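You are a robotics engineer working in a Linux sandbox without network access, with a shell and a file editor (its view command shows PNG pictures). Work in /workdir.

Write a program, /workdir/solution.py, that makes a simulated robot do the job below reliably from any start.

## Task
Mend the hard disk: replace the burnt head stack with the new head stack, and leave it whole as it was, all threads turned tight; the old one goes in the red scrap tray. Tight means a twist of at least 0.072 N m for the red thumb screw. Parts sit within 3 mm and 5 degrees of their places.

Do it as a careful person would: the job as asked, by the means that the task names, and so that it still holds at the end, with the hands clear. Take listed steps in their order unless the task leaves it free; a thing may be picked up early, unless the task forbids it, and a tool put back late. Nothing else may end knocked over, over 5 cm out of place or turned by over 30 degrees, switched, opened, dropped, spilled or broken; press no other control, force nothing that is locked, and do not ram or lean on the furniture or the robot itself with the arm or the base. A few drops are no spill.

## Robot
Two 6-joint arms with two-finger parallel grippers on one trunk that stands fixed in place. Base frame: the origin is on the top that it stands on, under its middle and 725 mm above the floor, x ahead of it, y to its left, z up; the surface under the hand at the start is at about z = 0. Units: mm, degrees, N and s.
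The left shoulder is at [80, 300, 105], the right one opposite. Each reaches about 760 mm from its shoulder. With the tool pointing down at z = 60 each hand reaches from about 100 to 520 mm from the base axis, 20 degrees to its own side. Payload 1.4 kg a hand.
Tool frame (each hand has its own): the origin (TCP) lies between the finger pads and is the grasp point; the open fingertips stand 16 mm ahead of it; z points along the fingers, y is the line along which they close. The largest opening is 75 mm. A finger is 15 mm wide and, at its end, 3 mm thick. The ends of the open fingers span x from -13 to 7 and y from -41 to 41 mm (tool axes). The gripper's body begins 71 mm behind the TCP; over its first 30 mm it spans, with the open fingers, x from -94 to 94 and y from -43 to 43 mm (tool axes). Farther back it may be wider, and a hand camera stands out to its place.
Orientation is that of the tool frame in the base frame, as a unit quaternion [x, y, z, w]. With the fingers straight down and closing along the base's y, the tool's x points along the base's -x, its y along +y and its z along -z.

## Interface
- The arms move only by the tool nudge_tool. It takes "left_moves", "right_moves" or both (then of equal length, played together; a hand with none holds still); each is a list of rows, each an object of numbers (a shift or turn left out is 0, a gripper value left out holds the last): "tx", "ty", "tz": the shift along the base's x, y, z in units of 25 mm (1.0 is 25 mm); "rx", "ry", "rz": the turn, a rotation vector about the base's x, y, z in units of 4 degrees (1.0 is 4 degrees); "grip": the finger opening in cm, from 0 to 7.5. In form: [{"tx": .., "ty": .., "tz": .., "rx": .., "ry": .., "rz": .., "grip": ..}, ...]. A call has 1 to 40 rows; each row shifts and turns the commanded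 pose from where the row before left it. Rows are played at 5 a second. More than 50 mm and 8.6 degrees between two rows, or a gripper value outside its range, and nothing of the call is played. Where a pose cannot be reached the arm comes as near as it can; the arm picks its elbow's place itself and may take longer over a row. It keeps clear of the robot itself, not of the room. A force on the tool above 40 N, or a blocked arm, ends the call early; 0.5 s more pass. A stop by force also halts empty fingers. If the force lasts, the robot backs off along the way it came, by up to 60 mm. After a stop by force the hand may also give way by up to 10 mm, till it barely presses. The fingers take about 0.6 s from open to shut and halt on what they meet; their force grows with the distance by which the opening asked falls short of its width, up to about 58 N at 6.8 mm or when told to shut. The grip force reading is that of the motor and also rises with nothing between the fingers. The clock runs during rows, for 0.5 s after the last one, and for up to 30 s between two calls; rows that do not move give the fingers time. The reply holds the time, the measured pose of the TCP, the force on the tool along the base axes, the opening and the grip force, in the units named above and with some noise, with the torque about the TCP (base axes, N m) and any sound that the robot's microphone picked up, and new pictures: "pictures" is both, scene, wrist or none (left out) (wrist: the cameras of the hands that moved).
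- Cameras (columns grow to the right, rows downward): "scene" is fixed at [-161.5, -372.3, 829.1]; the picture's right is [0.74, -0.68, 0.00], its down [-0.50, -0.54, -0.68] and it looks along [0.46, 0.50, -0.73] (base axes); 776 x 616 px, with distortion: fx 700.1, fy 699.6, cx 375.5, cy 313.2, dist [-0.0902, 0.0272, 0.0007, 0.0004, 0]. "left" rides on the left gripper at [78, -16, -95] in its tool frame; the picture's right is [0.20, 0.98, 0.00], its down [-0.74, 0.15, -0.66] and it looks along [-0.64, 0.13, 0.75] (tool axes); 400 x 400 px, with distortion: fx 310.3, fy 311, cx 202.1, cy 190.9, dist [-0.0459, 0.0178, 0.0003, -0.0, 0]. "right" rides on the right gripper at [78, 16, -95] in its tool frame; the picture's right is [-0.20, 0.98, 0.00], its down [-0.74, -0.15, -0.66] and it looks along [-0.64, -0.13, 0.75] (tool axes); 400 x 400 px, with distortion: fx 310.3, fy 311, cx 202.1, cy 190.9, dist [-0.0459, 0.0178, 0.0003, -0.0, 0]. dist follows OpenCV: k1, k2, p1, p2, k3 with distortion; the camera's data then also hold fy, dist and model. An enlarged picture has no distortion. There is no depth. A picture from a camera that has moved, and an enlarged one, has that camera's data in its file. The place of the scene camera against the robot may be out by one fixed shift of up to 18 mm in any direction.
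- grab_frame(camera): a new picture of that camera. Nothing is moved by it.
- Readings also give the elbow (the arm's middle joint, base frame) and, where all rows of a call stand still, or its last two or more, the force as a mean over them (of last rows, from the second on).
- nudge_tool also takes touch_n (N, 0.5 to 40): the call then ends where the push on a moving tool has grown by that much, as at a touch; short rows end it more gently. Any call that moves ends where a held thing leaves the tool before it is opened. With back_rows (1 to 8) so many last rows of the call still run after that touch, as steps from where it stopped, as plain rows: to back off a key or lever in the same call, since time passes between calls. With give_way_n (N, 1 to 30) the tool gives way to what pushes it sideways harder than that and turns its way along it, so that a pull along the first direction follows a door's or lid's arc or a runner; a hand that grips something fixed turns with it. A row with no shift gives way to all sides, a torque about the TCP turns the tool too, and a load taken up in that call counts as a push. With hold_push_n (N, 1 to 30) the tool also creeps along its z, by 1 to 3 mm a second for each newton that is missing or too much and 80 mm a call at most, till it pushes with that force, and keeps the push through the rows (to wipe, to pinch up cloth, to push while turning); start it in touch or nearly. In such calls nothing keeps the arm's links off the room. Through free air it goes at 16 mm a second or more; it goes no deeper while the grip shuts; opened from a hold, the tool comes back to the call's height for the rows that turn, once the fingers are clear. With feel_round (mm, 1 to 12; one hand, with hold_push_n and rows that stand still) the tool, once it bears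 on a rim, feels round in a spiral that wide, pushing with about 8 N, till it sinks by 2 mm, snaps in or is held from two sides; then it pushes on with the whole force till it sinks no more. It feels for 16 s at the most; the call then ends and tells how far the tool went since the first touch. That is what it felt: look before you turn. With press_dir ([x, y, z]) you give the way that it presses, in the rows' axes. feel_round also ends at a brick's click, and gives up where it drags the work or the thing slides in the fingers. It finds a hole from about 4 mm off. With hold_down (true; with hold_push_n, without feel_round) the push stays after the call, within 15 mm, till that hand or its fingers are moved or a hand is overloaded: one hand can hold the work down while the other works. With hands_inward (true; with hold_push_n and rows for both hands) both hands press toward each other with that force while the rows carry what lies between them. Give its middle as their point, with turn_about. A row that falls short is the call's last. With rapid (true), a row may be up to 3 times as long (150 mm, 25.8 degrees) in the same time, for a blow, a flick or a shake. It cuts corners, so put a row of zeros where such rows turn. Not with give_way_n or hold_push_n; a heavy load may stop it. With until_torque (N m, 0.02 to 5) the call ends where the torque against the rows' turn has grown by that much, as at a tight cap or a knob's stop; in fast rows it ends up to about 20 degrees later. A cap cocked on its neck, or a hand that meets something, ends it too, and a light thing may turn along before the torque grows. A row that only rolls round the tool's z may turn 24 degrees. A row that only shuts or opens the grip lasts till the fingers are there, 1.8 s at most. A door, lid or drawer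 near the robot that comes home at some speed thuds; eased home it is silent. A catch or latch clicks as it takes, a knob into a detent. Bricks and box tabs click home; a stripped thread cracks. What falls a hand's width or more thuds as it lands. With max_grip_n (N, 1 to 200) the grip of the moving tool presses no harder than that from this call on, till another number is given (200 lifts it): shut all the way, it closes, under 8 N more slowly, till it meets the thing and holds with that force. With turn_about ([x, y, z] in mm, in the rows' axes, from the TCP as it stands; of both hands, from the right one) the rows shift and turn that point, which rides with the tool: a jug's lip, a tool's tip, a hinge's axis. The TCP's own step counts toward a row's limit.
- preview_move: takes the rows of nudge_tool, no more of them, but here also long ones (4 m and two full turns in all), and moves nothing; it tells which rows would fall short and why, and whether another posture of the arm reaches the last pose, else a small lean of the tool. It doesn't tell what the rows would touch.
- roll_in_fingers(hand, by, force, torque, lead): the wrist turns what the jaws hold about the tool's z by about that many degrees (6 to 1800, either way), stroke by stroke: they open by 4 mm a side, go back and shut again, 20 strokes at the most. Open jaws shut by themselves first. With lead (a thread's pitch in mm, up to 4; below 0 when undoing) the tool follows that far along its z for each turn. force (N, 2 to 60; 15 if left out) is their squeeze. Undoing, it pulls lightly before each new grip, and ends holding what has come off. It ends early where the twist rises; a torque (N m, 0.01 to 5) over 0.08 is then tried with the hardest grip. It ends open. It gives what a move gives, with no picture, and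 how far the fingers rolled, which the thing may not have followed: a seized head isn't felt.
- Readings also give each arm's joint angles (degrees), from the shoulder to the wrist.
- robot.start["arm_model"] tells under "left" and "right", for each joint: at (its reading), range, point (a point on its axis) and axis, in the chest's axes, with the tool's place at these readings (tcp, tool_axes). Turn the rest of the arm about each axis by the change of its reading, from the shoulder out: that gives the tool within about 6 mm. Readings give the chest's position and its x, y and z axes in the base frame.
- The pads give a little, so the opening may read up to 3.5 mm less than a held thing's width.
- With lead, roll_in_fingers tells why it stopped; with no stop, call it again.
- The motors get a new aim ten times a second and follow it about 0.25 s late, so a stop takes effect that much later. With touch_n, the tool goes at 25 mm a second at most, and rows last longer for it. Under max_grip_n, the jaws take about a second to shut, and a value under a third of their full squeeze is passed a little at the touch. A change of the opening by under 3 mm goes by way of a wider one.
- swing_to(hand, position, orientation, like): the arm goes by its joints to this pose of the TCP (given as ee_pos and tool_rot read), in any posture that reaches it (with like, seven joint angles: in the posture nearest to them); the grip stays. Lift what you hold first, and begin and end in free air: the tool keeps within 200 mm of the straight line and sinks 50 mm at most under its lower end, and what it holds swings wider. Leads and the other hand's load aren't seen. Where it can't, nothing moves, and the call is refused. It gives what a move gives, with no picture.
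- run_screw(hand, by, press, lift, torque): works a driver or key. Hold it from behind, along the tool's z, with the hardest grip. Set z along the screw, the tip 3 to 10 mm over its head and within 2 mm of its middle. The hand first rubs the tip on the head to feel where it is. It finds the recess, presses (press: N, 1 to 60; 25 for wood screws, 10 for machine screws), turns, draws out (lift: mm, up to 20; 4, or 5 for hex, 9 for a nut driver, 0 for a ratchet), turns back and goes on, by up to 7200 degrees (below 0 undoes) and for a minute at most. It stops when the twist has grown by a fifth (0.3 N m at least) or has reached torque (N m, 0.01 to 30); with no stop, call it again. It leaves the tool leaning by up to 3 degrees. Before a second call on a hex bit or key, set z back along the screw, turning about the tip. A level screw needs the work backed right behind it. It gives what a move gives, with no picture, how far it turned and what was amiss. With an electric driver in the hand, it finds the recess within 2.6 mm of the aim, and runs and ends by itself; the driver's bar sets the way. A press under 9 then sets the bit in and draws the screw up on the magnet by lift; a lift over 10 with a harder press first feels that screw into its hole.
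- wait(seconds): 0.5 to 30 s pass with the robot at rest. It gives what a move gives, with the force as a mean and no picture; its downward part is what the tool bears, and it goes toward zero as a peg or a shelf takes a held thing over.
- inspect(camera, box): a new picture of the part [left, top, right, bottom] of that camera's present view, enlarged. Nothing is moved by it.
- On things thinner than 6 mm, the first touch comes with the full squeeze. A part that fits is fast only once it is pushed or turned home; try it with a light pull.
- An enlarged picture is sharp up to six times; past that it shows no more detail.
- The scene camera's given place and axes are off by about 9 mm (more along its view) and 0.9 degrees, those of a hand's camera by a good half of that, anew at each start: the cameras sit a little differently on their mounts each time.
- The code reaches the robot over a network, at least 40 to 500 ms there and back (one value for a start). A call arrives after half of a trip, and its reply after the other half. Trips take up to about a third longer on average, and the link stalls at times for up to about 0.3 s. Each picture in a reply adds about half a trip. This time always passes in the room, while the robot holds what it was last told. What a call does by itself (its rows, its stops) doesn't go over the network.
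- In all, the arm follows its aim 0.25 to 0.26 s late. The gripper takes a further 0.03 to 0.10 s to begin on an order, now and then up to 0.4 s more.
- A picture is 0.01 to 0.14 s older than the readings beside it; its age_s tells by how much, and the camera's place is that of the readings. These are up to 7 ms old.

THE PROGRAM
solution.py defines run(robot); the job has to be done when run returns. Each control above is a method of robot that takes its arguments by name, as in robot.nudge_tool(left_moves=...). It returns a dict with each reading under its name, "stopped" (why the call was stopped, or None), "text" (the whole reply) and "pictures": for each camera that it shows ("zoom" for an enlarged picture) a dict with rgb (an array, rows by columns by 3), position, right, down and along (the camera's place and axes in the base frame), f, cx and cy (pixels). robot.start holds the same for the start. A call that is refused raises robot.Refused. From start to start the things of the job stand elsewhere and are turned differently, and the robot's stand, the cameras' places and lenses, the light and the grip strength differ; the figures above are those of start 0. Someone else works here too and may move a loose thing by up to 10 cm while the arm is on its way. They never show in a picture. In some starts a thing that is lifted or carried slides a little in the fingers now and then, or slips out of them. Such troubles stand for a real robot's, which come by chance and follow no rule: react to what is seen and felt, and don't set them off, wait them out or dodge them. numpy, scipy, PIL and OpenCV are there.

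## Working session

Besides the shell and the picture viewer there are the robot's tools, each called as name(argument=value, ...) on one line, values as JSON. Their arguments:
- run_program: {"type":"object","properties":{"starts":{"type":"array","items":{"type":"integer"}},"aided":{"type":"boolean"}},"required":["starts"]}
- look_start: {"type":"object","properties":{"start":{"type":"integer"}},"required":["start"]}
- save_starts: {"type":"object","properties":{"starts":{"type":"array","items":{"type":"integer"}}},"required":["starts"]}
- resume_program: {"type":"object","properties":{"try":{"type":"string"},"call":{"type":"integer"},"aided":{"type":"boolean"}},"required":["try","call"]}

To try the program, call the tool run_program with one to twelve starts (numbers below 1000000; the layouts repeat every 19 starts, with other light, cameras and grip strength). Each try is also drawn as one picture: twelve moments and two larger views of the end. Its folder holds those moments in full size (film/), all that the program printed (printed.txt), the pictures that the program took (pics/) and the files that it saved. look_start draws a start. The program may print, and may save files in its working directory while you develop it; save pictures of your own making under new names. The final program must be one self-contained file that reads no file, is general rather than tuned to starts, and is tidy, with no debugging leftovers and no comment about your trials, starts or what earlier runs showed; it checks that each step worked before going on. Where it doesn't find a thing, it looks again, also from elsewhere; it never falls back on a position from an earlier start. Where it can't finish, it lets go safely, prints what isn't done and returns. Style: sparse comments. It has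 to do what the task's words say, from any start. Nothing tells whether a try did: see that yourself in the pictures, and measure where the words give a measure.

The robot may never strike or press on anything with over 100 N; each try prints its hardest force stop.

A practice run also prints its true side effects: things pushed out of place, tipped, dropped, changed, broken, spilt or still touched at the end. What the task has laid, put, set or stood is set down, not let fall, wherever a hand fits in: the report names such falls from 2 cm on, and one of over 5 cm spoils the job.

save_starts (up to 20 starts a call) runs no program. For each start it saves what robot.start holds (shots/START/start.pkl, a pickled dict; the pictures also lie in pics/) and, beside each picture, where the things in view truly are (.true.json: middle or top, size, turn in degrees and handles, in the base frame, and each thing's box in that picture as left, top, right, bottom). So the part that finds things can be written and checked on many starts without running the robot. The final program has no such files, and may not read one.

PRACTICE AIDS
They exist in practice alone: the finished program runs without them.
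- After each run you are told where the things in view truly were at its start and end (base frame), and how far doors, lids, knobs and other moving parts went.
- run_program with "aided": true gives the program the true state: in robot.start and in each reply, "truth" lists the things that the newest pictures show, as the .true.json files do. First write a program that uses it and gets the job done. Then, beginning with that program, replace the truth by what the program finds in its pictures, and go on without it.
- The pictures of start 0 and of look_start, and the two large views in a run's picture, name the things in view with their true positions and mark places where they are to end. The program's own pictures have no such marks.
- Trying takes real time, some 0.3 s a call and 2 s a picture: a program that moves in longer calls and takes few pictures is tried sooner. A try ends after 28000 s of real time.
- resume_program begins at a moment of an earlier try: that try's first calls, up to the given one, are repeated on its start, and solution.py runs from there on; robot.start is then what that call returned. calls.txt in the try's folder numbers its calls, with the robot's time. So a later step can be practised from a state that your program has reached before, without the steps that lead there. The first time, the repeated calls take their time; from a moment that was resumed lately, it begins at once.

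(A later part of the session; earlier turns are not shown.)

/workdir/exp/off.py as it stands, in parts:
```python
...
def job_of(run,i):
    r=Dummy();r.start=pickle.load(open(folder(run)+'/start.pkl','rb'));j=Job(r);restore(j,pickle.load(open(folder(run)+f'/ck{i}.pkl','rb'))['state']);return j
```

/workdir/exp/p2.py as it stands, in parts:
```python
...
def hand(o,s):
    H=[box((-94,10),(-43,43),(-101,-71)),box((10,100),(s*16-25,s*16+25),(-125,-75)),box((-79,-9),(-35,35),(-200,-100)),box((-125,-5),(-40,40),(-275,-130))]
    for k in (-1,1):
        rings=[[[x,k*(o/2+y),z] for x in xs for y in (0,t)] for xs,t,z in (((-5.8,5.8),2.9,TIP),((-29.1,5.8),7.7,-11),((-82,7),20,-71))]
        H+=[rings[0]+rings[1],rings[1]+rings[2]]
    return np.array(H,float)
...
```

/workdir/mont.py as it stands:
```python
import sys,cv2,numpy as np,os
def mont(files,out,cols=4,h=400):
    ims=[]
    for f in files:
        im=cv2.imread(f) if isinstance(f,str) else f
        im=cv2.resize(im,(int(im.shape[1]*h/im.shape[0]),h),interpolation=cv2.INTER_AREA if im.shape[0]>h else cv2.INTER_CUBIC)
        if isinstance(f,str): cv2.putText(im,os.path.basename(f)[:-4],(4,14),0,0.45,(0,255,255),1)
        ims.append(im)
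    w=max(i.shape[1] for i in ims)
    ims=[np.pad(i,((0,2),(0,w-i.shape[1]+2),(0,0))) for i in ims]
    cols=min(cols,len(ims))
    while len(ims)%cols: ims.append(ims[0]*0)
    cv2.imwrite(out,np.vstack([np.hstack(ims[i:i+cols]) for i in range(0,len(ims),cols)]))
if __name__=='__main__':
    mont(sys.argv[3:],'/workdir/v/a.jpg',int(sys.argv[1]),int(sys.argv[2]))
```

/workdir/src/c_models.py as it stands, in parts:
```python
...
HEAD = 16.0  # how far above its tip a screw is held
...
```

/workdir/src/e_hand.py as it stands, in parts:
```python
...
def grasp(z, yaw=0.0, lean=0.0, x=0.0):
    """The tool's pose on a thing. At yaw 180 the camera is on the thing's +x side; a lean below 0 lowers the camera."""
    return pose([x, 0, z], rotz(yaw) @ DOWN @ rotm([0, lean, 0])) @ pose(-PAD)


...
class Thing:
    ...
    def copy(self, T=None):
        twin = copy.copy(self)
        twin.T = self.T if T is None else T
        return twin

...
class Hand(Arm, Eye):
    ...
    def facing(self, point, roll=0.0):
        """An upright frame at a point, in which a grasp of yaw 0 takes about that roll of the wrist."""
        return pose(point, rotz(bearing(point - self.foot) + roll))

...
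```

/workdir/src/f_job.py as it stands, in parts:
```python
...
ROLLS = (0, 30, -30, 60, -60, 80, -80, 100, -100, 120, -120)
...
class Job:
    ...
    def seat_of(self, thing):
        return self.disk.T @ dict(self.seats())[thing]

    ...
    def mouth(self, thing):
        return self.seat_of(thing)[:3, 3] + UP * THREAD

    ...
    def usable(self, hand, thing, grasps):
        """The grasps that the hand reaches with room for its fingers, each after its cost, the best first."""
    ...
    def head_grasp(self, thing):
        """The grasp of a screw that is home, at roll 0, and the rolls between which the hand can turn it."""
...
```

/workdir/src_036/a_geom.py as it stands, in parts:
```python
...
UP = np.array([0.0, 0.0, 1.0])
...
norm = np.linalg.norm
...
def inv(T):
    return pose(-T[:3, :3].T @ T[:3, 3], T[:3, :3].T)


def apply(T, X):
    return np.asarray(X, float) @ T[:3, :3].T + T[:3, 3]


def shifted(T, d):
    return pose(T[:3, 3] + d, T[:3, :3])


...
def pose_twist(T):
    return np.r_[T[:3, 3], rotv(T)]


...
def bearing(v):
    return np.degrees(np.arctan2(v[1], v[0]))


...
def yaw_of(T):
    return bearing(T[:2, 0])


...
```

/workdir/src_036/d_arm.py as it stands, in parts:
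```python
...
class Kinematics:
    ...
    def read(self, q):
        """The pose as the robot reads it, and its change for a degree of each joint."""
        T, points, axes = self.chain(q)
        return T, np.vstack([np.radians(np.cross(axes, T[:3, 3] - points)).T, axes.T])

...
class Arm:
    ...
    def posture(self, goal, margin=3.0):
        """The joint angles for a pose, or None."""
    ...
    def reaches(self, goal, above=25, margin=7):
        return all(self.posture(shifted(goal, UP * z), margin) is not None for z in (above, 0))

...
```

```bash
cd /workdir && cat src/d_arm.py src/e_hand.py
```

```text
# ---------------------------------------------------------------- arms

JOINTS = [0, 1, 3, 4, 5, 6]
SHOULDER, ROLL, FINE = 1, 5, [1, 3, 4, 5]
FRICTION = np.array([0.55, 1.3, 0.95, 0.75, 0.85, 0.8])  # degrees by which a joint trails its aim
LAG = np.array([0, 0, 0, 0.45, 0.45, 0.45])  # rows by which the wrist trails the big joints
PACE = np.array([5, 4, 6, 8, 8, 16])  # degrees a row
TRAVEL = 84.0
STIFFNESS = np.radians([80, 80, 80, 10, 10, 10]) * 1000  # N mm per degree


class Failure(Exception):
    pass


def require(condition, trouble):
    if not condition:
        raise Failure(trouble)


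def eased(rows):
    """Shares of a way, one a row, with a gentle start and end."""
    count = int(rows) + 1
    return np.r_[[0.4][:count - 1], np.arange(1, count), count - 0.3, count] / count


class Kinematics:
    """The arm's chain, with a Kalman filter on how the true tool pose differs from the readings."""

    OFFSET, SAG, SLACK, BASE, TIP, LOCAL = (slice(6 * i, 6 * i + 6) for i in range(6))
    LOCAL_COV = spread(0.5, 0.5, 0.5, 0.15, 0.15, 0.15)

    def __init__(self, model, chest):
        self.q0 = np.array(model["at"])[JOINTS]
        self.points = apply(chest, np.array(model["point"])[JOINTS])
        self.axes = unit(np.array(model["axis"])[JOINTS]) @ chest[:3, :3].T
        self.low, self.high = np.array(model["range"])[JOINTS].T
        self.home = chest @ pose(model["tcp"], Rotation.from_matrix(np.array(model["tool_axes"]).T).as_matrix())
        self.x = np.r_[np.zeros(6), 0, 0.2, 0, 0.8, 0.6, 0, -0.12, -0.04, 0, -0.05, -0.05, -0.05, np.zeros(18)]
        self.cov = spread(1, 1, 1, 2, 2, 3, 0, 0.3, 0.4, 1, 1, 0, *[0.04] * 6,
                          10, 10, 4, 1, 1, 1.5, 1, 1, 1, 0.4, 0.4, 0.4, *np.sqrt(np.diag(self.LOCAL_COV)))
        self.slack = np.zeros(6)

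    def chain(self, q):
        T, points, axes = np.eye(4), [], []
        for p, a, turn in zip(self.points, self.axes, q - self.q0):
            points.append(T[:3, :3] @ p + T[:3, 3])
            axes.append(T[:3, :3] @ a)
            R = rotm(a * turn)
            T = T @ pose(p - R @ p, R)
        return T @ self.home, np.array(points), np.array(axes)

    def read(self, q):
        """The pose as the robot reads it, and its change for a degree of each joint."""
        T, points, axes = self.chain(q)
        return T, np.vstack([np.radians(np.cross(axes, T[:3, 3] - points)).T, axes.T])

    def errors(self, q):
        T, J = self.read(q)
        load = -(np.degrees(J[2]) + np.cross(J[3:].T, T[:3, :3] @ [-40, 0, -110])[:, 2]) / 100
        return self.x[self.OFFSET] + self.x[self.SAG] * load + self.x[self.SLACK] * self.slack, load

    def true(self, q):
        T, J = self.read(q + self.errors(q)[0])
        return twist_pose(self.x[self.BASE]) @ T @ twist_pose(self.x[self.TIP] + self.x[self.LOCAL]), J

    def solve(self, goal, q, chain=None):
        for _ in range(30):
            T, J = (chain or self.true)(q)
            miss = np.r_[goal[:3, 3] - T[:3, 3], rotv(goal @ inv(T))]
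            step = np.linalg.lstsq(J, miss, rcond=1e-4)[0]
            q = q + step * min(1, 25 / (abs(step).max() + 1e-9))
            if abs(miss).max() < 0.1:
                return q
        return None

    def allows(self, q, margin=2.0):
        return q is not None and (q > self.low + margin).all() and (q < self.high - margin).all()

    def travel(self, dq):
        self.slack = np.clip(self.slack + np.sign(dq) * (abs(dq) - 0.03).clip(0) / 0.12, -1, 1)
        keep = np.exp(-norm(dq) / 40)
        self.x[self.LOCAL] *= keep
        self.cov[self.LOCAL] *= keep
        self.cov[:, self.LOCAL] *= keep
        self.cov[self.LOCAL, self.LOCAL] += (1 - keep ** 2) * self.LOCAL_COV

    def sensitivity(self, q):
        """The tool's twist, in its own frame, for each of the filter's numbers."""
        T, J = self.true(q)
        J = np.vstack([T[:3, :3].T @ J[:3], T[:3, :3].T @ J[3:]])
        return np.hstack([J, J * self.errors(q)[1], J * self.slack, adjoint(inv(T)), np.eye(6), np.eye(6)])

    def learn(self, q, seen, place, noise):
        """A thing known to be at `place` was seen at `seen` in the tool's frame."""
        before = self.x.copy()
        self.cov[self.LOCAL, self.LOCAL] += 0.1 * self.LOCAL_COV
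        for _ in range(3):
            H = adjoint(inv(seen)) @ self.sensitivity(q)
            miss = pose_twist(inv(self.true(q)[0] @ seen) @ place)
            gain = self.cov @ H.T @ np.linalg.inv(H @ self.cov @ H.T + noise)
            self.x = before + gain @ (miss + H @ (self.x - before))
        self.cov = self.cov - gain @ H @ self.cov
        self.cov = (self.cov + self.cov.T) / 2


class Arm:
    """Steers one arm by its joints, aiming past each joint's friction."""

    def __init__(self, robot, side):
        start = robot.start
        self.robot, self.side = robot, side
        self.kin = Kinematics(start["arm_model"][side], pose(start["chest position"], np.array(start["chest axes"]).T))
        self.q = self.aim = self.rest = self.kin.q0
        self.lead, self.played, self.sounds = np.array([-FRICTION, FRICTION]), 0, ""
        self.take(start)
        self.foot = self.kin.points[0]
        self.outward = np.eye(6)[0] * np.sign(self.foot[1] * self.kin.axes[0, 2])

    @property
    def tool(self):
        return self.kin.true(self.q)[0]

    def take(self, reply, via=()):
        self.reply, self.opening = reply, reply[self.side + "_opening"]
        self.sounds += "".join(line for line in reply.get("text", "").splitlines() if line.startswith("heard"))
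        q = np.array(reply[self.side + "_joint angles"])[JOINTS]
        T, J = self.kin.read(q)
        J = J[:3]
        q += J.T @ np.linalg.solve(J @ J.T + 9 * np.eye(3), reply[self.side + "_ee_pos"] - T[:3, 3])
        for step in np.diff([self.q, *via, q], axis=0):
            self.kin.travel(step)
        self.q = q

    def play(self, aims, via=(), **options):
        """Each aim is a set of joint angles, or a number for the fingers' opening. Tells whether all were played."""
        rows, aim, last = [], self.aim, self.kin.read(self.aim)[0]
        for item in aims:
            if np.ndim(item) == 0:
                rows.append({"grip": float(item) / 10})
                continue
            aim, T = item, self.kin.read(item)[0]
            step = np.r_[(T[:3, 3] - last[:3, 3]) / 25, rotv(T @ inv(last)) / 4]
            length = max(norm(step[:3]) / 1.95, norm(step[3:]) / 2.1)
            if length > 1:
                options["rapid"] = True
            parts = int(length / 3) + 1
            rows += [dict(zip(("tx", "ty", "tz", "rx", "ry", "rz"), (step / parts).round(6).tolist()))] * parts
            last = T
        try:
            self.take(self.robot.nudge_tool(**{self.side + "_moves": rows}, **options), via)
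        except self.robot.Refused as refusal:
            raise Failure(f"a move was refused: {refusal}")
        self.aim, self.played = aim, self.played + len(rows) + 5
        stop = self.reply["stopped"] or ("the arm fell short" if "out of reach" in self.reply["text"] else None)
        if stop:
            self.aim = self.q
            self.restate_aim()
            require("torque grew" in stop, stop)
        return not stop

    def restate_aim(self, after=0):
        """Rows are relative, so their small errors add up. This gives the robot the aim as a whole pose."""
        if self.played > after:
            T, self.played = self.kin.read(self.aim)[0], 0
            with contextlib.suppress(self.robot.Refused):
                self.take(self.robot.swing_to(hand=self.side, position=T[:3, 3].tolist(), like=np.insert(self.aim, 2, 0).tolist(),
                                              orientation=Rotation.from_matrix(T[:3, :3]).as_quat().tolist()))

    def leads(self, q):
        lead = self.lead.copy()
        lead[:, SHOULDER] *= norm((self.kin.read(q)[0][:3, 3] - self.foot)[:2]) / 320
        return lead

    def leading(self, path):
        """Aims that pull the joints along a path, and the pull that is left at its end."""
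        aims, lean = [], self.aim - self.q
        for step, to in zip(np.diff([self.q, *path], axis=0), path):
            lean = np.where(abs(step) > 0.02, np.where(step > 0, *self.leads(to)[::-1]), lean)
            aims.append(to + lean + LAG * step)
        return aims, lean

    def follow(self, path, adapt=0.25):
        """Runs through joint angles, one set a row, and leaves each joint at rest within its friction."""
        self.restate_aim(100)
        start, end = self.q, path[-1]
        aims, lean = self.leading(path)
        aims += [end + lean] * 2 + [end + self.leads(end).mean(0)]
        for i in range(0, len(aims), 36):
            self.play(aims[i:i + 36], path[:-2][i:i + 34])
        moved = np.flatnonzero(abs(end - [start, *path][-3:][0]) > 0.02)
        way = (lean[moved] > 0).astype(int)
        self.lead[way, moved] += adapt * (end - self.q)[moved].clip(-0.4, 0.4)
        self.lead = np.sign(self.lead) * abs(self.lead).clip(0.2 * FRICTION, 2.2 * FRICTION)

    def trace(self, poses):
        path = [self.q]
        for T in poses:
            path.append(self.kin.solve(T, path[-1]))
            if not self.kin.allows(path[-1], 0):
                raise Failure("a pose is out of reach")
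        return path[1:]

    def line(self, goal, speed=12.0):
        start = self.tool
        shift, spin = goal[:3, 3] - start[:3, 3], rotv(goal @ inv(start))
        shares = eased(max(norm(shift) / speed, norm(spin) / 12))
        return self.trace([pose(start[:3, 3] + s * shift, rotm(s * spin) @ start[:3, :3]) for s in shares])

    def move(self, goal, speed=12.0, adapt=0.25):
        self.follow(self.line(goal, speed), adapt)

    def near_trunk(self, q, posts=TRUNK):
        T, joints, _ = self.kin.chain(q)
        forearm = np.linspace(joints[2], joints[3], 10)
        points = np.vstack([apply(T, HAND_POINTS), forearm - 25 * unit(forearm * [1, 1, 0])])[:, None]
        return ((norm(points[..., :2] - posts[:, :2], axis=2) < posts[:, 2]) & (points[..., 2] < posts[:, 3])).any()

    def posture(self, goal, margin=3.0):
        """The joint angles for a pose, or None."""
        turn = np.sign(self.kin.axes[[0, ROLL], 2])
        out = bearing(goal[:3, 3] - self.foot)
        roll = wrap(bearing(-goal[:3, 0]) - out)
        if abs(roll) > 140 or norm(apply(goal, [-44, 0, -240])[:2] - self.foot[:2]) > 540:
            return None
        q = self.kin.solve(goal, np.array([turn[0] * out, 20, 95, 65, 90, turn[1] * roll]))
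        return q if self.kin.allows(q, margin) and not self.near_trunk(q) else None

    def reaches(self, goal, above=25, margin=7):
        return all(self.posture(shifted(goal, UP * z), margin) is not None for z in (above, 0))

    def cleared(self, q, height):
        """Those joint angles, raised to that height, unfolded from the arm's foot and swung off the trunk."""
        for _ in range(90):
            T, J = self.kin.true(q)
            if T[2, 3] < height - 0.05:
                q = q + np.eye(6)[SHOULDER] * (height - T[2, 3]) / J[2, SHOULDER]
            elif self.near_trunk(q, TRUNK[2:]):
                q = q + [0, 0.3, -1, 0.7, 0, 0]
            elif self.near_trunk(q, TRUNK[:2]):
                q = q + self.outward
            else:
                break
        return q

    def travel(self, goal, height=TRAVEL):
        """Up, over by the joints no lower than that height, and down. The goal is a pose or joint angles."""
        end = goal if goal.ndim == 1 else self.posture(goal)
        if end is None:
            raise Failure("a pose is out of reach")
        stops, path = [self.q, self.cleared(self.q, height), self.cleared(end, height), end], []
        for i, (a, b) in enumerate(zip(stops, stops[1:])):
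            if i == 1 or abs(b - a).max() > 0.02:
                leg = [a + s * (b - a) for s in eased((abs(b - a) / PACE).max())]
                path += [self.cleared(q, height) for q in leg] if i == 1 else leg
        self.follow(path)

    def go(self, goal, height=TRAVEL):
        """Straight if it is near, else over the top."""
        way = pose_twist(inv(self.tool) @ goal)
        if norm((goal - self.tool)[:2, 3]) < 20 and norm(way[3:]) < 25:
            self.move(goal, 8)
        else:
            self.travel(goal, height)

    def rise(self, by, speed=4.0):
        self.move(shifted(self.tool, UP * by), speed, 0)

    def choose_rest(self, eye, rank):
        """Of the postures that are out of the way, takes one that hides little of the table from that eye."""
        def hiding(q):
            T, joints, _ = self.kin.chain(q)
            arm = np.vstack([*np.linspace(joints[:-1], joints[1:], 8), apply(T, HAND_POINTS)])
            return (norm(np.cross(rays[:, None], arm - eye), axis=2).min(1) < 45).sum()

        rays = unit([[270, 70, 0] + r * heading(a) - eye for r in range(30, 240, 40) for a in range(0, 360, 15)])
        self.rest = sorted((self.kin.q0 + angle * self.outward for angle in (45, 70, 20, 100)), key=hiding)[rank % 4]
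        log("rest", self.side, [int(hiding(self.kin.q0 + a * self.outward)) for a in (0, 20, 45, 70, 100)])  # dev

    def park(self):
        if abs(self.rest - self.q).max() > 5:
            self.travel(self.rest, 100)

    def hover(self, goal, by):
        """Goes that far above the goal, to where the shoulder alone leads down to it."""
        self.move(self.kin.true(self.cleared(self.trace([goal])[0], goal[2, 3] + by))[0], 6)

    def fine_step(self, goal, point):
        """The turn of shoulder and wrist alone that takes a point of the tool and its heading to the goal."""
        T, J = self.kin.true(self.q)
        lever = T[:3, :3] @ point
        J = np.vstack([J[:3] + np.radians(np.cross(J[3:].T, lever)).T, J[5]])
        step = np.zeros(6)
        step[FINE] = np.linalg.solve(J[:, FINE], [*(apply(goal, point) - apply(T, point)), rotv(goal @ inv(T))[2]])
        return step, J

    def settle(self, goal, point, within, turn=2.0, height=None):
        """Trims the wrist till the shoulder alone would bring the point home; with `height`, does that too."""
        for _ in range(7):
            step, J = self.fine_step(goal, point)
            off = abs(step) * norm(J[:3], axis=0) > [0, height or np.inf, 0, within, within, np.inf]
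            off[ROLL] = abs(step[ROLL]) > turn
            if not off[ROLL]:
                step[FINE[:3]] += np.linalg.solve(J[:3, FINE[:3]], J[:3, ROLL] * step[ROLL])
                off[3:5] = abs(step[3:5]) * norm(J[:3, 3:5], axis=0) > within
            log("   settle", step * norm(J[:3], axis=0), step[ROLL])  # dev
            if not off.any():
                break
            self.follow([self.q + step * off], 0.6)

    def dip(self, by, point):
        """Lowers a point of the tool by the shoulder alone, which leaves the other joints as they were trimmed."""
        J = self.fine_step(self.tool, point)[1]
        self.follow([self.q - np.eye(6)[SHOULDER] * s * by / J[2, SHOULDER] for s in eased(max(2, abs(by) / 2))], 0)
< truncated lines 315-385 >
...ne):
        twin = copy.copy(self)
        twin.T = self.T if T is None else T
        return twin

    def distance(self, points):
        return self.shape.distance(apply(inv(self.T), points)).min()

    def width(self, grip):
        """How wide it is between the fingertips of a grasp."""
        points = np.stack(np.meshgrid(np.linspace(-5, 5, 5), np.arange(-25, 25, 0.25), (6, 10, 14)), -1).reshape(-1, 3)
        return 2 * abs(points[self.shape.distance(apply(grip, points)) < 0.3, 1]).max()

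    def tipped(self, turn):
        """Its pose when it touches the table, turned from upright by that rotation vector."""
        R = rotm(turn)
        return pose(-UP * (np.vstack(self.shape.corners) @ R[2]).min(), R)

    def righted(self, grip):
        """Its pose on the table, as near upright as the hand can lean with that grasp."""
        lean = bearing(-grip[2, [2, 0]] * [1, -1])
        return self.tipped(grip[:3, 1] * (np.clip(lean, -49, 36) - lean))

    def hints(self, pic, camera, centre, half):
        return [hint for rest in self.rests for hint in sweep(pic, camera, self.mark or self.shape, centre, half, rest)]

    def guesses(self, hint, eye):
        """A thing that looks the same both ways round is taken to lie the way that it last did."""
        reverse = self.symmetric and self.T is not None and hint[:3, 1] @ self.T[:3, 1] < 0
        return [hint @ flat_pose(0, 0, 0, 180 * reverse)]


class Fallen(Thing):
    """A screw on its side. A search also finds it on its head, and on top of other things."""

    enough, others = 0.58, ()

    def hints(self, pic, camera, centre, half):
        heads = [apply(other.T, UP * HEAD) - camera[:3, 3] for other in self.others if other.host]
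        return [(score, T) for score, T in red_blobs(pic, camera, centre, half)
                if all(norm(np.cross(head, unit((T - camera)[:3, 3]))) > 9 for head in heads)]

    def guesses(self, hint, eye):
        ray = hint[:3, 3] - eye
        rests = [flat_pose(0, 0, 0, yaw) for yaw in range(0, 360, 24)] + [UPENDED @ inv(LYING)]
        return [pose(eye + ray * (z - eye[2]) / ray[2] - 7 * UP) @ rest for z in (12, 37) for rest in rests]


def best_fit(pics, shape, T, doubts, enough=0.85, best=None):
    """Fits with ever more doubt about the guess till most of the outline is found."""
    for doubt in doubts:
        if best is None or best.quality < enough:
            fit = Fit(pics, shape, T, doubt, tries=2500)
            fit = Fit(pics, shape, fit.T, doubt, coarse=False)
            if best is None or fit.quality > best.quality + 0.04:
                best = fit
    note_fit(best, pics, T)  # dev
    return best


class Eye:
    def __init__(self, robot, name):
        self.robot, self.name = robot, name
        self.wide = Picture(robot.start["pictures"][name])

    def picture(self, box=None):
        box = [0, 0, *self.wide.size] if box is None else box
        pic = Picture(self.robot.inspect(camera=self.name, box=[int(b) for b in box])["pictures"]["zoom"])
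        note_pic(self, pic)  # dev
        return pic

    def zoom(self, point, radius):
        P, size = apply(inv(self.camera), point), self.wide.size
        half = size * np.clip(radius * self.wide.f / max(P[2], 1) / size.min(), 1 / 12, 1 / 2)
        uv = self.wide.project(P).clip(half, size - half)
        return self.picture([*(uv - half), *(uv + half)])

    def close_up(self, thing):
        return self.zoom(thing.middle, thing.shape.radius + 14)

    def measure(self, thing, doubts=(KNOWN, ROUGH), least=0.55, points=0, guesses=None):
        """Updates the thing's pose if it is seen near where it was thought to be, and tells how well, else 0."""
        pic = self.close_up(thing)
        fit = max((best_fit([pic], thing.showing or thing.shape, inv(self.camera) @ T, doubts) for T in guesses or [thing.T]),
                  key=lambda fit: fit.quality)
        log("  measure", self.name, thing.name, fit.quality, fit.count, pose_twist(inv(thing.T) @ self.camera @ fit.T))  # dev
        if fit.quality < least or fit.count < points:
            return 0
        thing.T = self.camera @ fit.T
        return fit.quality

    def spot(self, thing, views, doubts=(ROUGH, ASKEW, TUMBLED)):
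        """Seeks the thing in views, each a picture with the middle and half width of a square on the table."""
        found = [hint for pic, centre, half in views for hint in thing.hints(pic, self.camera, centre, half)]
        found.sort(key=lambda f: -f[0])
        log("  spot", thing.name, [(round(float(s), 2), T[:2, 3].round().tolist()) for s, T in found[:5]])  # dev
        best = 0
        for score, T in found[:5]:
            likely = thing.copy(T)
            if best < 0.9 and score > max(0.3, found[0][0] - 0.2):
                quality = self.measure(likely, doubts, thing.enough, 70, thing.guesses(T, self.camera[:3, 3]))
                best, thing.T = max((best, thing.T), (quality, likely.T), key=lambda f: f[0])
        return best


class Overhead(Eye):
    def __init__(self, robot):
        super().__init__(robot, "scene")
        self.camera = self.wide.given

    def survey(self):
        centres = [np.array([x, y, 0.0]) for x in (160, 390) for y in (-160, 70, 300)]
        return [(self.zoom(centre, 215), centre, 120) for centre in centres]

    def bare_mat(self):
        """Gives a function that tells how far the mat is bare round points."""
        cell, corner = 3, np.array([0, -330, 0])
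        grid = corner + cell * np.stack(np.meshgrid(range(200), range(260), 0, indexing="ij"), -1)[:, :, 0]
        maps, shown = plan_view(self.picture(), self.camera, grid, 1.5)
        green = maps[GREEN - 1]
        bare = shown & (green > 0.45 * np.percentile(green[shown], 75))
        room = cell * cv2.distanceTransform(np.pad(bare, 1).astype(np.uint8), cv2.DIST_L2, 5)
        return lambda X: room[tuple(np.moveaxis(((X - corner)[..., :2] / cell + 1.5).astype(int).clip(0, bare.shape), -1, 0))]


class Hand(Arm, Eye):
    def __init__(self, robot, side):
        Arm.__init__(self, robot, side)
        Eye.__init__(self, robot, side)
        self.mount = inv(self.kin.home) @ self.wide.given
        self.held, self.hold = None, None
        self.mounted = self.aligned = False

    @property
    def camera(self):
        return self.tool @ self.mount

    @property
    def load(self):
        return self.tool @ self.hold

    def picture(self, box=None):
        pic = super().picture(box)
        pic.blockers = [hull_planes(apply(inv(self.mount), hull), 1.2) for hull in hand_hulls(self.opening)]
        return pic

    def past_load(self, pic):
        """Marks what the held thing hides in the picture."""
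        if self.held:
            pic.blockers += [hull_planes(apply(inv(self.mount) @ self.hold, c), 0.8) for c in self.held.shape.corners]
        return pic

    def close_up(self, thing):
        return self.past_load(super().close_up(thing))

    def find_mount(self):
        """Finds from the fingers' outline how the camera sits on the hand."""
        if self.mounted:
            return
        pics = [Eye.picture(self), Eye.picture(self, np.tile(self.wide.size, 2) * [0.175, 0.075, 0.825, 0.725])]
        fit = Fit(pics, fingers(self.opening, -LIGHT), inv(self.mount), spread(4, 4, 4, 0.2, 0.2, 0.2))
        fit = Fit(pics, fingers(self.opening, ANY), fit.T, spread(2, 2, 2, 0.2, 0.2, 0.2), coarse=False)
        log("mount", self.side, pose_twist(inv(self.mount) @ inv(fit.T)), fit.quality)  # dev
        if fit.quality > 0.8:
            self.mount, self.mounted = inv(fit.T), True

    def sight(self, landmark):
        """Corrects the arm's model by a look at a thing whose place is known."""
        H = adjoint(inv(landmark.T) @ self.tool) @ self.kin.sensitivity(self.q)
        doubt = H @ self.kin.cov @ H.T + spread(1, 1, 1, 0.3, 0.3, 0.3)
        pic = self.past_load(self.picture())
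        fit = best_fit([pic], landmark.shape, inv(self.camera) @ landmark.T, (doubt, 2 * doubt, 5 * doubt), 0.65)
        log("  sight", self.side, fit.quality, fit.count, pose_twist(inv(landmark.T) @ self.camera @ fit.T))  # dev
        if fit.quality > 0.5:
            noise = np.linalg.inv(fit.info + 1e-3 * np.eye(6)) + spread(0.15, 0.15, 0.1, 0.04, 0.04, 0.06)
            self.kin.learn(self.q, self.mount @ fit.T, landmark.T, noise)
        return fit.quality > 0.5

    def facing(self, point, roll=0.0):
        """An upright frame at a point, in which a grasp of yaw 0 takes about that roll of the wrist."""
        return pose(point, rotz(bearing(point - self.foot) + roll))

    def view_of(self, point, rolls=VIEW_ROLLS, height=80.0):
        """A pose over the point from which the camera sees it, or None."""
        poses = (self.facing([*point[:2], 0], roll) @ grasp(height, lean=lean, x=x) for lean, x in VIEWS for roll in rolls)
        return next((T for T in poses if self.posture(T, 6) is not None), None)

    def close_in(self, thing, grip, look, gap=None):
        """Lowers the open fingers round the thing and shuts them. `look` renews what is known of its place."""
        def over(height):
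            return thing.T @ pose(UP * height) @ grip

        self.grip(thing.width(grip) + (gap or thing.gap))
        self.go(shifted(over(5), UP * 23))
        require(look(), f"the {thing.name} is not seen where it was")
        self.hover(over(5), 6)
        require(look(), f"the {thing.name} is not seen where it was")
        self.settle(over(5), PAD, 0.45, 1.5)
        self.dip((self.tool - over(0))[2, 3], PAD)
        before = thing.T
        look()
        moved = pose_twist(inv(before) @ thing.T)
        require(norm(moved[:3]) < 4 and norm(moved[3:]) < 8, f"the {thing.name} moved")
        self.settle(over(0), PAD, 1, 2.5, 0.9)
        self.close_on(thing, thing.width(grip))

    def close_on(self, thing, width):
        self.grip(0, thing.force)
        log(" close", thing.name, width, self.opening, self.reply[self.side + "_grasp_force"], apply(inv(thing.T) @ self.tool, PAD))  # dev
        require(-4 < self.opening - width < 1.5, f"the fingers did not close on the {thing.name}")
        self.held, self.hold = thing, inv(self.tool) @ thing.T

    def check_hold(self):
        """Sees how the held thing now lies in the fingers."""
        thing = self.held
        pic = self.zoom(apply(self.load, thing.shape.middle), thing.shape.radius + 10)
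        H, T = adjoint(inv(self.hold) @ pose(PAD)), inv(self.mount) @ self.hold
        doubts = [H @ slide @ H.T for slide in SLIDES]
        fit = best_fit([pic], thing.shape, T, doubts, 0.75, Fit([pic], thing.shape, T, doubts[0], coarse=False))
        log("  hold", thing.name, fit.quality, fit.count, pose_twist(inv(self.hold) @ self.mount @ fit.T), self.opening)  # dev
        require(fit.quality > 0.4 and self.opening > EMPTY, f"the {thing.name} is not seen in the fingers")
        self.hold = self.mount @ fit.T
        thing.T = self.load

    def carry(self, place):
        self.go(place @ inv(self.hold), self.held.height)
        self.check_hold()

    def let_go(self):
        thing = self.held
        thing.T, self.held = self.load, None
        self.grip(self.opening + 5)
        self.rise(20)
        self.grip(max(self.opening + 6, 34))

    def set_down(self, place):
        """Stands the held thing on a level surface and sees that it stays."""
        thing = self.held
        self.carry(shifted(place, UP * 26))
        self.hover(place @ inv(self.hold), 5)
        self.sink(15, PAD)
        log("  down", self.load[:3, 3] - place[:3, 3])  # dev
        self.let_go()
        require(self.measure(thing, (KNOWN, ROUGH, ASKEW, TUMBLED), 0.4), f"the {thing.name} is not where it was set down")

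    def insert(self, seat, entry, look, play, turn=5.0):
        """Lowers the held thing to `seat()`. It meets its guide `entry` mm above that, and may be off by `play` there."""
        def over(height, aside=(0, 0, 0)):
            return seat() @ pose(UP * height + aside) @ inv(self.hold)

        def height():
            return (inv(seat()) @ self.load)[2, 3]

        self.carry(shifted(seat(), UP * (entry + 14)))
        require(look(), f"the place for the {self.held.name} is not seen")
        for aside in play * np.array(PROBES):
            self.hover(over(entry, aside), 3.5)
            self.check_hold()
            for _ in range(3):
                look()
                if height() < entry + 1.2:
                    self.dip(-2.5, PAD)
                before = self.load
                self.settle(over(entry, aside), self.hold[:3, 3], play / 4, turn)
                if norm((self.load - before)[:2, 3]) < 1.5:
                    break
            entered = self.sink(height() - entry + 2.7, self.hold[:3, 3])
            log(" peck", aside, pose_twist(inv(seat()) @ self.load), height() - entry)  # dev
            if entered:
                self.move(over(-2, aside), 2.5, 0)
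                self.sink(height() - 1.5, self.hold[:3, 3])
                self.check_hold()
                log(" home", pose_twist(inv(seat()) @ self.load))  # dev
                if height() < 2 and tilt_of(self.load) < 6:
                    return
            self.rise(entry + 3 - height(), 3)
        raise Failure(f"the {self.held.name} does not go into its place")

    def ring(self, head, rolls, pace=21):
        """The joints' way round an upright screw from one roll to another; `head` is the grasp at roll 0."""
        turns = rolls[0] + eased(abs(rolls[1] - rolls[0]) / pace) * (rolls[1] - rolls[0])
        return self.trace([rolled(head, turn) for turn in turns])

    def roll_from(self, head):
        return wrap(bearing(self.tool[:3, 1]) - bearing(head[:3, 1]))

    def stroke(self, head, rolls, bias, **options):
        """Grips, turns from one roll to the other, opens and comes back. Tells whether the turn went through."""
        self.restate_aim(100)
        out = self.ring(shifted(head, -UP), rolls)
        aims, lean = self.leading(out)
        free = self.play([0, *aims, out[-1] + lean], out[:-2], **options)
        back = self.ring(shifted(head, bias), (self.roll_from(head), rolls[0]))
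        aims, lean = self.leading(back)
        self.play([ROUND_HEAD, *aims, back[-1] + lean], back[:-2])
        return free

    def twist(self, head, roll, force):
        """Turns on slowly with that grip and then without. Gives the torque, from how far the wrist trails its aim."""
        lags = []
        self.restate_aim()
        for k in range(6):
            if k in (0, 4):
                self.grip(ROUND_HEAD if k else 0, force)
            path = self.ring(head, (roll - 14 * k, roll - 14 * k - 14), pace=6)
            aims, lean = self.leading(path)
            self.play(aims + [path[-1] + lean], path)
            lags.append(abs(self.aim - self.q)[ROLL])
        log(" twist", force, np.array(lags))  # dev
        return (np.mean(sorted(lags[:4])[2:]) - np.mean(lags[4:])) * STIFFNESS[ROLL] / 1000
```

```bash
cd /workdir && ./lg.sh 40.229 168 183 | head -60; sed -n 315,344p src/d_arm.py; sed -n 1,45p src/e_hand.py
```

```text
    def sink(self, by, point):
        """Lowers a point of the tool by at least that much, unless it is held up. Tells whether it got there."""
        level = apply(self.tool, point)[2]
        goal = level - by
        while level > goal:
            before, step = level, np.clip(level - goal + 2, 4, 7.5)
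            self.dip(step, point)
            level = apply(self.tool, point)[2]
            if before - level < 0.35 * step:
                break
        return level <= goal

    def strain(self, force, point):
        """How far each aim must lie past its joint for a point of the tool to bear on a thing with that force."""
        T, J = self.kin.true(self.q)
        return (np.degrees(J[:3].T) + np.cross(J[3:].T, T[:3, :3] @ point)) @ force / STIFFNESS

    def ease_to(self, aim, rows=5):
        self.play([self.aim + s * (aim - self.aim) for s in eased(rows)])

    def heard(self, sound):
        """Whether that sound has come since the last time of asking."""
        sounds, self.sounds = self.sounds, ""
        return sound in sounds

    def grip(self, width, force=None):
        self.play([width], **({} if force is None else {"max_grip_n": force}))


# ---------------------------------------------------------------- cameras and hands

KNOWN = spread(1.5, 1.5, 1, 0.4, 0.4, 1)
ROUGH = spread(6, 6, 3, 1.5, 1.5, 5)
ASKEW = spread(6, 6, 6, 8, 8, 6)
TUMBLED = spread(8, 8, 8, 14, 14, 12)
SLIDES = spread(0.6, 0.5, 0.6, 0.5, 1, 1), spread(2.5, 0.7, 2.5, 2, 6, 4), spread(5, 1.5, 5, 8, 14, 10)
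EMPTY, ROUND_HEAD = 4, 28  # openings: of fingers that hold nothing, and of fingers clear of a screw's head
VIEWS = (0, 0), (-12, 0), (12, 0), (-24, 0), (-12, -60), (-30, -90), (12, 50), (-30, -150)
VIEW_ROLLS = 0, 50, -50, 90, -90
PROBES = [np.zeros(3)] * 2 + [r * heading(a) for r, first in ((1, 0), (1.8, 45)) for a in first + np.array([0, 180, 90, 270])]


def grasp(z, yaw=0.0, lean=0.0, x=0.0):
    """The tool's pose on a thing. At yaw 180 the camera is on the thing's +x side; a lean below 0 lowers the camera."""
    return pose([x, 0, z], rotz(yaw) @ DOWN @ rotm([0, lean, 0])) @ pose(-PAD)


def rolled(tool, angle):
    """The tool's pose turned about the upright through the point between its fingers."""
    centre = pose(apply(tool, PAD))
    return centre @ flat_pose(0, 0, 0, angle) @ inv(centre) @ tool


class Thing:
    """`fitting` are the grasps with which it is built in, `moving` more with which it can be moved, best first."""

    enough = 0.66  # the share of its outline by which a search knows it

    def __init__(self, name, shape, fitting=(), moving=(), gap=0, force=0, height=TRAVEL, spare=(0, 0, 0)):
        self.name, self.shape = name, shape
        self.fitting, self.moving = list(fitting), [*fitting, *moving]
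        self.gap, self.force, self.height, self.spare = gap, force, height, spare
        self.T = self.host = self.mark = self.showing = None
        self.rests, self.undone, self.symmetric = [np.eye(4)], 0.0, False

    @property
    def middle(self):
        return apply(self.T, self.shape.middle)

    def copy(self, T=None):
        twin = copy.copy(self)
        twin.T = self.T if T is None else T
        return twin
```

```bash
cd /workdir && cat lg.sh; ls runs/040_start229 | head -40; grep -n "STEP 14" -A70 runs/040_start229/log.txt | cut -c1-200
```

```text
#!/bin/bash
# lg.sh RUN.START FROM TO [extra exclude regex]
d=$(printf '/workdir/runs/%03d_start%s' ${1%.*} ${1#*.})
awk -v a=$2 -v b=$3 '/^STEP/{k=$2} k>=a && k<=b' $d/log.txt | grep -Ev "${4:-settle|stroke}" | sed -E 's/\[ +/[/g; s/ +/ /g; s/ \]/]/g; s/measure left/meas/; s/sight left/sight/; s/ head stack//' | cut -c1-170
calls.txt
ck0.pkl
ck1.pkl
ck10.pkl
ck11.pkl
ck12.pkl
ck13.pkl
ck14.pkl
ck2.pkl
ck3.pkl
ck4.pkl
ck5.pkl
ck6.pkl
ck7.pkl
ck8.pkl
ck9.pkl
film
film.png
log.txt
pics
printed.txt
rec.pkl
solution.py
start.pkl
421:STEP 14 fit and tighten screw 2 calls 625 clock 1238.5 #168
422- span (np.int64(-85), np.int64(85)) #168
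423-  measure left screw 2 0.74 117 [-0.55  1.23  1.58  0.03 -0.15  0.  ] #169
424-  measure left screw 2 0.84 134 [-0.35  0.88 -0.8  -0.06  0.08  0.  ] #170
425-  measure left screw 2 0.87 138 [ 0.29 -0.47 -0.06  0.12  0.01 -0.  ] #171
426-   settle [ 0.    7.37  0.    0.4   0.07 -0.02] -0.02 #171
427-  measure left screw 2 0.89 142 [-0.18 -0.11  0.18  0.17 -0.01  0.  ] #172
428-   settle [ 0.    0.85  0.   -0.82 -0.    0.  ] 0.0 #172
429- close screw 2 14.5 13.9 28.1 [-0.5   0.03 16.96] #172
430-  hold screw 2 0.95 114 [ 0.28 -0.36  0.11 -0.8  -0.1   0.28] 13.6 #173
431-FAIL fit and tighten screw 2 the place for the screw 2 is out of reach #173
432- span (np.int64(-85), np.int64(85)) #173
433-  measure left screw holder 0.99 139 [ 1.34  1.21  0.08  0.03 -0.03  0.17] #174
434-FAIL fit and tighten screw 2 the place for the screw 2 is out of reach #174
435- span (np.int64(-85), np.int64(85)) #174
436-  measure left screw holder 0.97 139 [ 0.43 -0.6  -0.06 -0.26 -0.2   0.1 ] #175
437-FAIL fit and tighten screw 2 the place for the screw 2 is out of reach #175
438- span (np.int64(-85), np.int64(85)) #175
439-  measure left screw holder 0.97 139 [-0.41  0.33 -0.07  0.    0.02 -0.03] #176
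440-FAIL fit and tighten screw 2 the place for the screw 2 is out of reach #176
441- span (np.int64(-85), np.int64(85)) #176
442-  measure left screw holder 1.0 105 [ 0.36  0.13  0.01  0.12  0.59 -0.03] #177
443-FAIL fit and tighten screw 2 the place for the screw 2 is out of reach #177
444- span (np.int64(-85), np.int64(85)) #177
445-  measure left screw holder 1.0 104 [-0.19  0.08 -0.24 -0.11  0.02 -0.07] #178
446-FAIL fit and tighten screw 2 the place for the screw 2 is out of reach #178
447- span (np.int64(-85), np.int64(85)) #178
448-  measure left screw holder 1.0 102 [ 0.22 -0.62  0.61 -0.3  -0.44  0.05] #179
449-FAIL fit and tighten screw 2 the place for the screw 2 is out of reach #179
450- span (np.int64(-85), np.int64(85)) #179
451-  measure left screw holder 1.0 103 [-0.01  0.14 -0.24 -0.32 -0.08 -0.  ] #180
452-FAIL fit and tighten screw 2 the place for the screw 2 is out of reach #180
453-place left [-0.75  0.15 16.86  0.51 -7.   -0.31] to [270. -90.] -0.08 0.0 #181
454-  hold screw 2 0.92 110 [ 0.1   0.15 -0.22  0.32  0.14 -0.1 ] 13.6 #182
455-  down [-1.99  0.58 -0.3 ] #182
456-  measure left screw 2 0.91 144 [ 0.53  0.23  0.41  0.08 -0.    0.  ] #183
457-END clock 1314.2 cpu 53.61 #183
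```

```bash
cd /workdir && cat exp/off.py; cat > /tmp/t1.py <<'E'
exec(open('exp/off.py').read())
job=job_of('040_start229',14)
for t in job.things: print(t.name, t.host and t.host.name, None if t.T is None else (t.T[:3,3].round(), round(yaw_of(t.T))))
th=job.screws[1];hand=job.left
head,rolls=job.head_grasp(th)
print(pose_twist(inv(hand.facing(job.seat_of(th)[:3,3])@grasp(HEAD))@head),rolls)
for lean in (-4,-7,-8,-10,-16):
  hand.held=th;hand.hold=inv(grasp(HEAD,0,lean))
  for roll in ROLLS+(90,):
    place = hand.facing(job.mouth(th), roll + 90 - bearing(inv(hand.hold)[:3, 1]))
    tool=shifted(place,2*UP)@inv(hand.hold)
    print(lean,roll,hand.reaches(tool),hand.reaches(tool,22,3),len(job.usable(hand, th.copy(shifted(place, 2 * UP)), [inv(hand.hold)])), hand.posture(tool,0), norm(apply(tool, [-44, 0, -240])[:2] - hand.foot[:2]))
E
python3 /tmp/t1.py
```

```text
import sys,pickle,time,glob; sys.path[:0]=['exp','.']
for f in sorted(glob.glob('src/[a-z]_*.py'))+['dbg.py','dev.py']: exec(compile(open(f).read(),f,'exec'))
from mont import mont
from sh import load,img,rgb_of,folder
def log(*a): pass
def note_fit(*a): pass
def pic_of(s):
    p=Picture({**s['shot'],'rgb':rgb_of(s)})
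    if 'mount' in s:p.blockers=[hull_planes(apply(inv(s['mount']),h),1.2) for h in hand_hulls(s['opening'])]
    return p
def back(p,T,uv,z):
    C=inv(T);d=C[:3,:3]@p.rays(uv);return C[:3,3]+d*(z-C[2,3])/d[2]
class Dummy: pass
def job_of(run,i):
    r=Dummy();r.start=pickle.load(open(folder(run)+'/start.pkl','rb'));j=Job(r);restore(j,pickle.load(open(folder(run)+f'/ck{i}.pkl','rb'))['state']);return j
disk None (array([307.,  -2.,   0.]), 0)
screw holder None (array([337., 162.,   0.]), 90)
tray None (array([441., 158.,  -2.]), 90)
stand None (array([255., 162.,   2.]), 90)
cover disk (array([307.,  -2.,  14.]), 0)
magnet disk (array([260., -29.,  18.]), 69)
new head stack disk (array([267., -10.,  15.]), 69)
burnt head stack None (array([443., 146.,   4.]), 90)
screw 1 disk (array([241.,  41.,  23.]), 0)
screw 2 screw holder (array([337., 147.,   4.]), 104)
screw 3 screw holder (array([337., 178.,   4.]), 149)
screw 4 screw holder (array([336., 213.,   5.]), 132)
[ 1.39  0.    0.1   0.   -8.    0.  ] (np.int64(-85), np.int64(85))
-4 0 False False 0 [46.71 58.27 32.68 84.53 87.49 -0.51] 493.12674082488
-4 30 False False 0 [44.87 56.38 36.34 83.29 89.34 27.59] 489.7612566383097
-4 -30 False False 0 [ 48.54  56.1   36.76  83.06  85.63 -28.63] 489.76125663830965
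-4 60 False False 0 [43.43 52.   44.55 80.82 90.76 56.12] 480.44641115880154
-4 -60 False False 0 [ 49.94  51.6   45.09  80.53  84.18 -57.25] 480.44641115880154
-4 80 False False 0 [42.89 48.73 50.51 79.39 91.28 75.59] 471.986205672741
-4 -80 False False 0 [ 50.44  48.31  51.03  79.11  83.64 -76.79] 471.98620567274105
-4 100 False True 0 [42.78 45.61 56.07 78.34 91.37 95.5 ] 462.8132156745319
-4 -100 False True 0 [ 50.51  45.21  56.53  78.1   83.54 -96.79] 462.81321567453193
-4 120 False False 0 [ 43.14  42.88  60.83  77.67  90.97 115.88] 454.0245554515522
-4 -120 False False 0 [  50.1    42.54   61.2    77.48   83.93 -117.27] 454.0245554515522
-4 90 False True 0 [42.78 47.13 53.37 78.81 91.38 85.49] 467.4222132870622
-7 0 False True 0 [46.69 51.61 44.96 75.87 87.44 -0.48] 479.87773587041045
-7 30 False True 0 [45.38 50.96 46.15 76.2  90.78 28.02] 478.15422695055827
-7 -30 False True 0 [ 48.    50.82  46.33  76.13  84.11 -29.01] 478.1542269505582
-7 60 False True 0 [44.37 49.17 49.38 77.19 93.32 56.96] 473.4135256790801
-7 -60 False True 0 [ 48.98  48.94  49.66  77.09  81.57 -58.05] 473.4135256790801
-7 80 False True 0 [44.   47.65 52.1  78.22 94.24 76.65] 469.14627450975695
-7 -80 False True 0 [ 49.32  47.4   52.38  78.14  80.66 -77.85] 469.146274509757
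-7 100 False False 0 [43.94 46.1  54.85 79.47 94.36 96.69] 464.56211159432837
-7 -100 False False 0 [ 49.35  45.86  55.11  79.41  80.56 -98.  ] 464.5621115943284
-7 120 False False 0 [ 44.21  44.7   57.33  80.76  93.63 117.05] 460.21279438914826
-7 -120 False False 0 None 460.2127943891482
-7 90 False True 0 [43.93 46.87 53.49 78.83 94.4  86.63] 466.8598196543399
-8 0 True True 1 [46.68 49.84 48.14 73.45 87.43 -0.46] 475.4515608340919
-8 30 False True 0 [45.55 49.45 48.85 74.13 91.26 28.15] 474.29577231774755
-8 -30 False True 0 [ 47.81  49.33  48.98  74.09  83.59 -29.12] 474.2957723177476
-8 60 False True 0 [44.68 48.31 50.86 76.05 94.19 57.22] 471.1236442546435
-8 -60 False True 0 [ 48.65  48.12  51.06  76.01  80.69 -58.31] 471.1236442546436
-8 80 False True 0 [44.37 47.32 52.6  77.86 95.23 77.  ] 468.2772235740218
-8 -80 False True 0 [ 48.94  47.12  52.81  77.84  79.67 -78.2 ] 468.2772235740218
-8 100 False False 0 [44.32 46.3  54.41 79.87 95.36 97.1 ] 465.22899865094496
-8 -100 False False 0 [ 48.96  46.11  54.61  79.88  79.57 -98.42] 465.22899865094496
-8 120 False False 0 [ 44.56  45.36  56.09  81.84  94.51 117.45] 462.3462891904502
-8 -120 False False 0 None 462.3462891904502
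-8 90 False True 0 [44.31 46.81 53.51 78.85 95.41 87.01] 466.75559948647395
-10 0 True True 1 [46.67 46.65 53.81 68.93 87.4  -0.44] 466.5925377652837
-10 30 True True 1 [45.91 46.67 53.75 70.22 92.26 28.41] 466.60332489643633
-10 -30 True True 1 [ 47.43  46.61  53.8   70.25  82.55 -29.34] 466.60332489643633
-10 60 True True 1 [45.33 46.67 53.64 73.86 95.93 57.75] 466.6327946155281
-10 -60 True True 1 [ 47.99  46.59  53.72  73.93  78.91 -58.82] 466.6327946155281
-10 80 False True 0 [45.12 46.7  53.56 77.16 97.22 77.7 ] 466.6590685353057
-10 -80 False True 0 [ 48.18  46.61  53.63  77.27  77.66 -78.9 ] 466.65906853530566
-10 100 False False 0 [45.1  46.73 53.5  80.72 97.34 97.92] 466.6870270320958
-10 -100 False False 0 [ 48.19  46.65  53.55  80.86  77.6  -99.25] 466.6870270320957
-10 120 False False 0 None 466.7132978988252
-10 -120 False False 0 None 466.7132978988252
-10 90 False True 0 [45.09 46.71 53.52 78.94 97.43 87.78] 466.6730479930757
-16 0 True True 1 [46.63 38.74 67.73 56.81 87.31 -0.36] 440.0592167165153
-16 30 True True 1 [47.03 39.65 66.05 59.66 95.36 29.03] 443.8243244250595
-16 -30 True True 1 [ 46.24  39.72  65.94  59.82  79.3  -29.83] 443.8243244250595
-16 60 True True 1 [ 47.32  42.4   61.06  67.81 101.31  59.21] 453.9516147703121
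-16 -60 True True 1 [ 45.96  42.56  60.81  68.17  73.44 -60.23] 453.9516147703122
-16 80 False True 0 [ 47.42  45.15  56.15  75.35 103.24  79.81] 462.79435823472403
-16 -80 False True 0 [ 45.87  45.37  55.81  75.84  71.61 -81.03] 462.79435823472403
-16 100 False False 0 [ 47.42  48.4   50.39  83.61 103.23 100.49] 472.02269835475
-16 -100 False False 0 [  45.88   48.67   49.97   84.18   71.75 -101.89] 472.02269835475
-16 120 False False 0 None 480.53301366650703
-16 -120 False False 0 None 480.53301366650703
-16 90 False False 0 [ 47.43  46.73  53.34  79.45 103.48  90.16] 467.4313028542212
```

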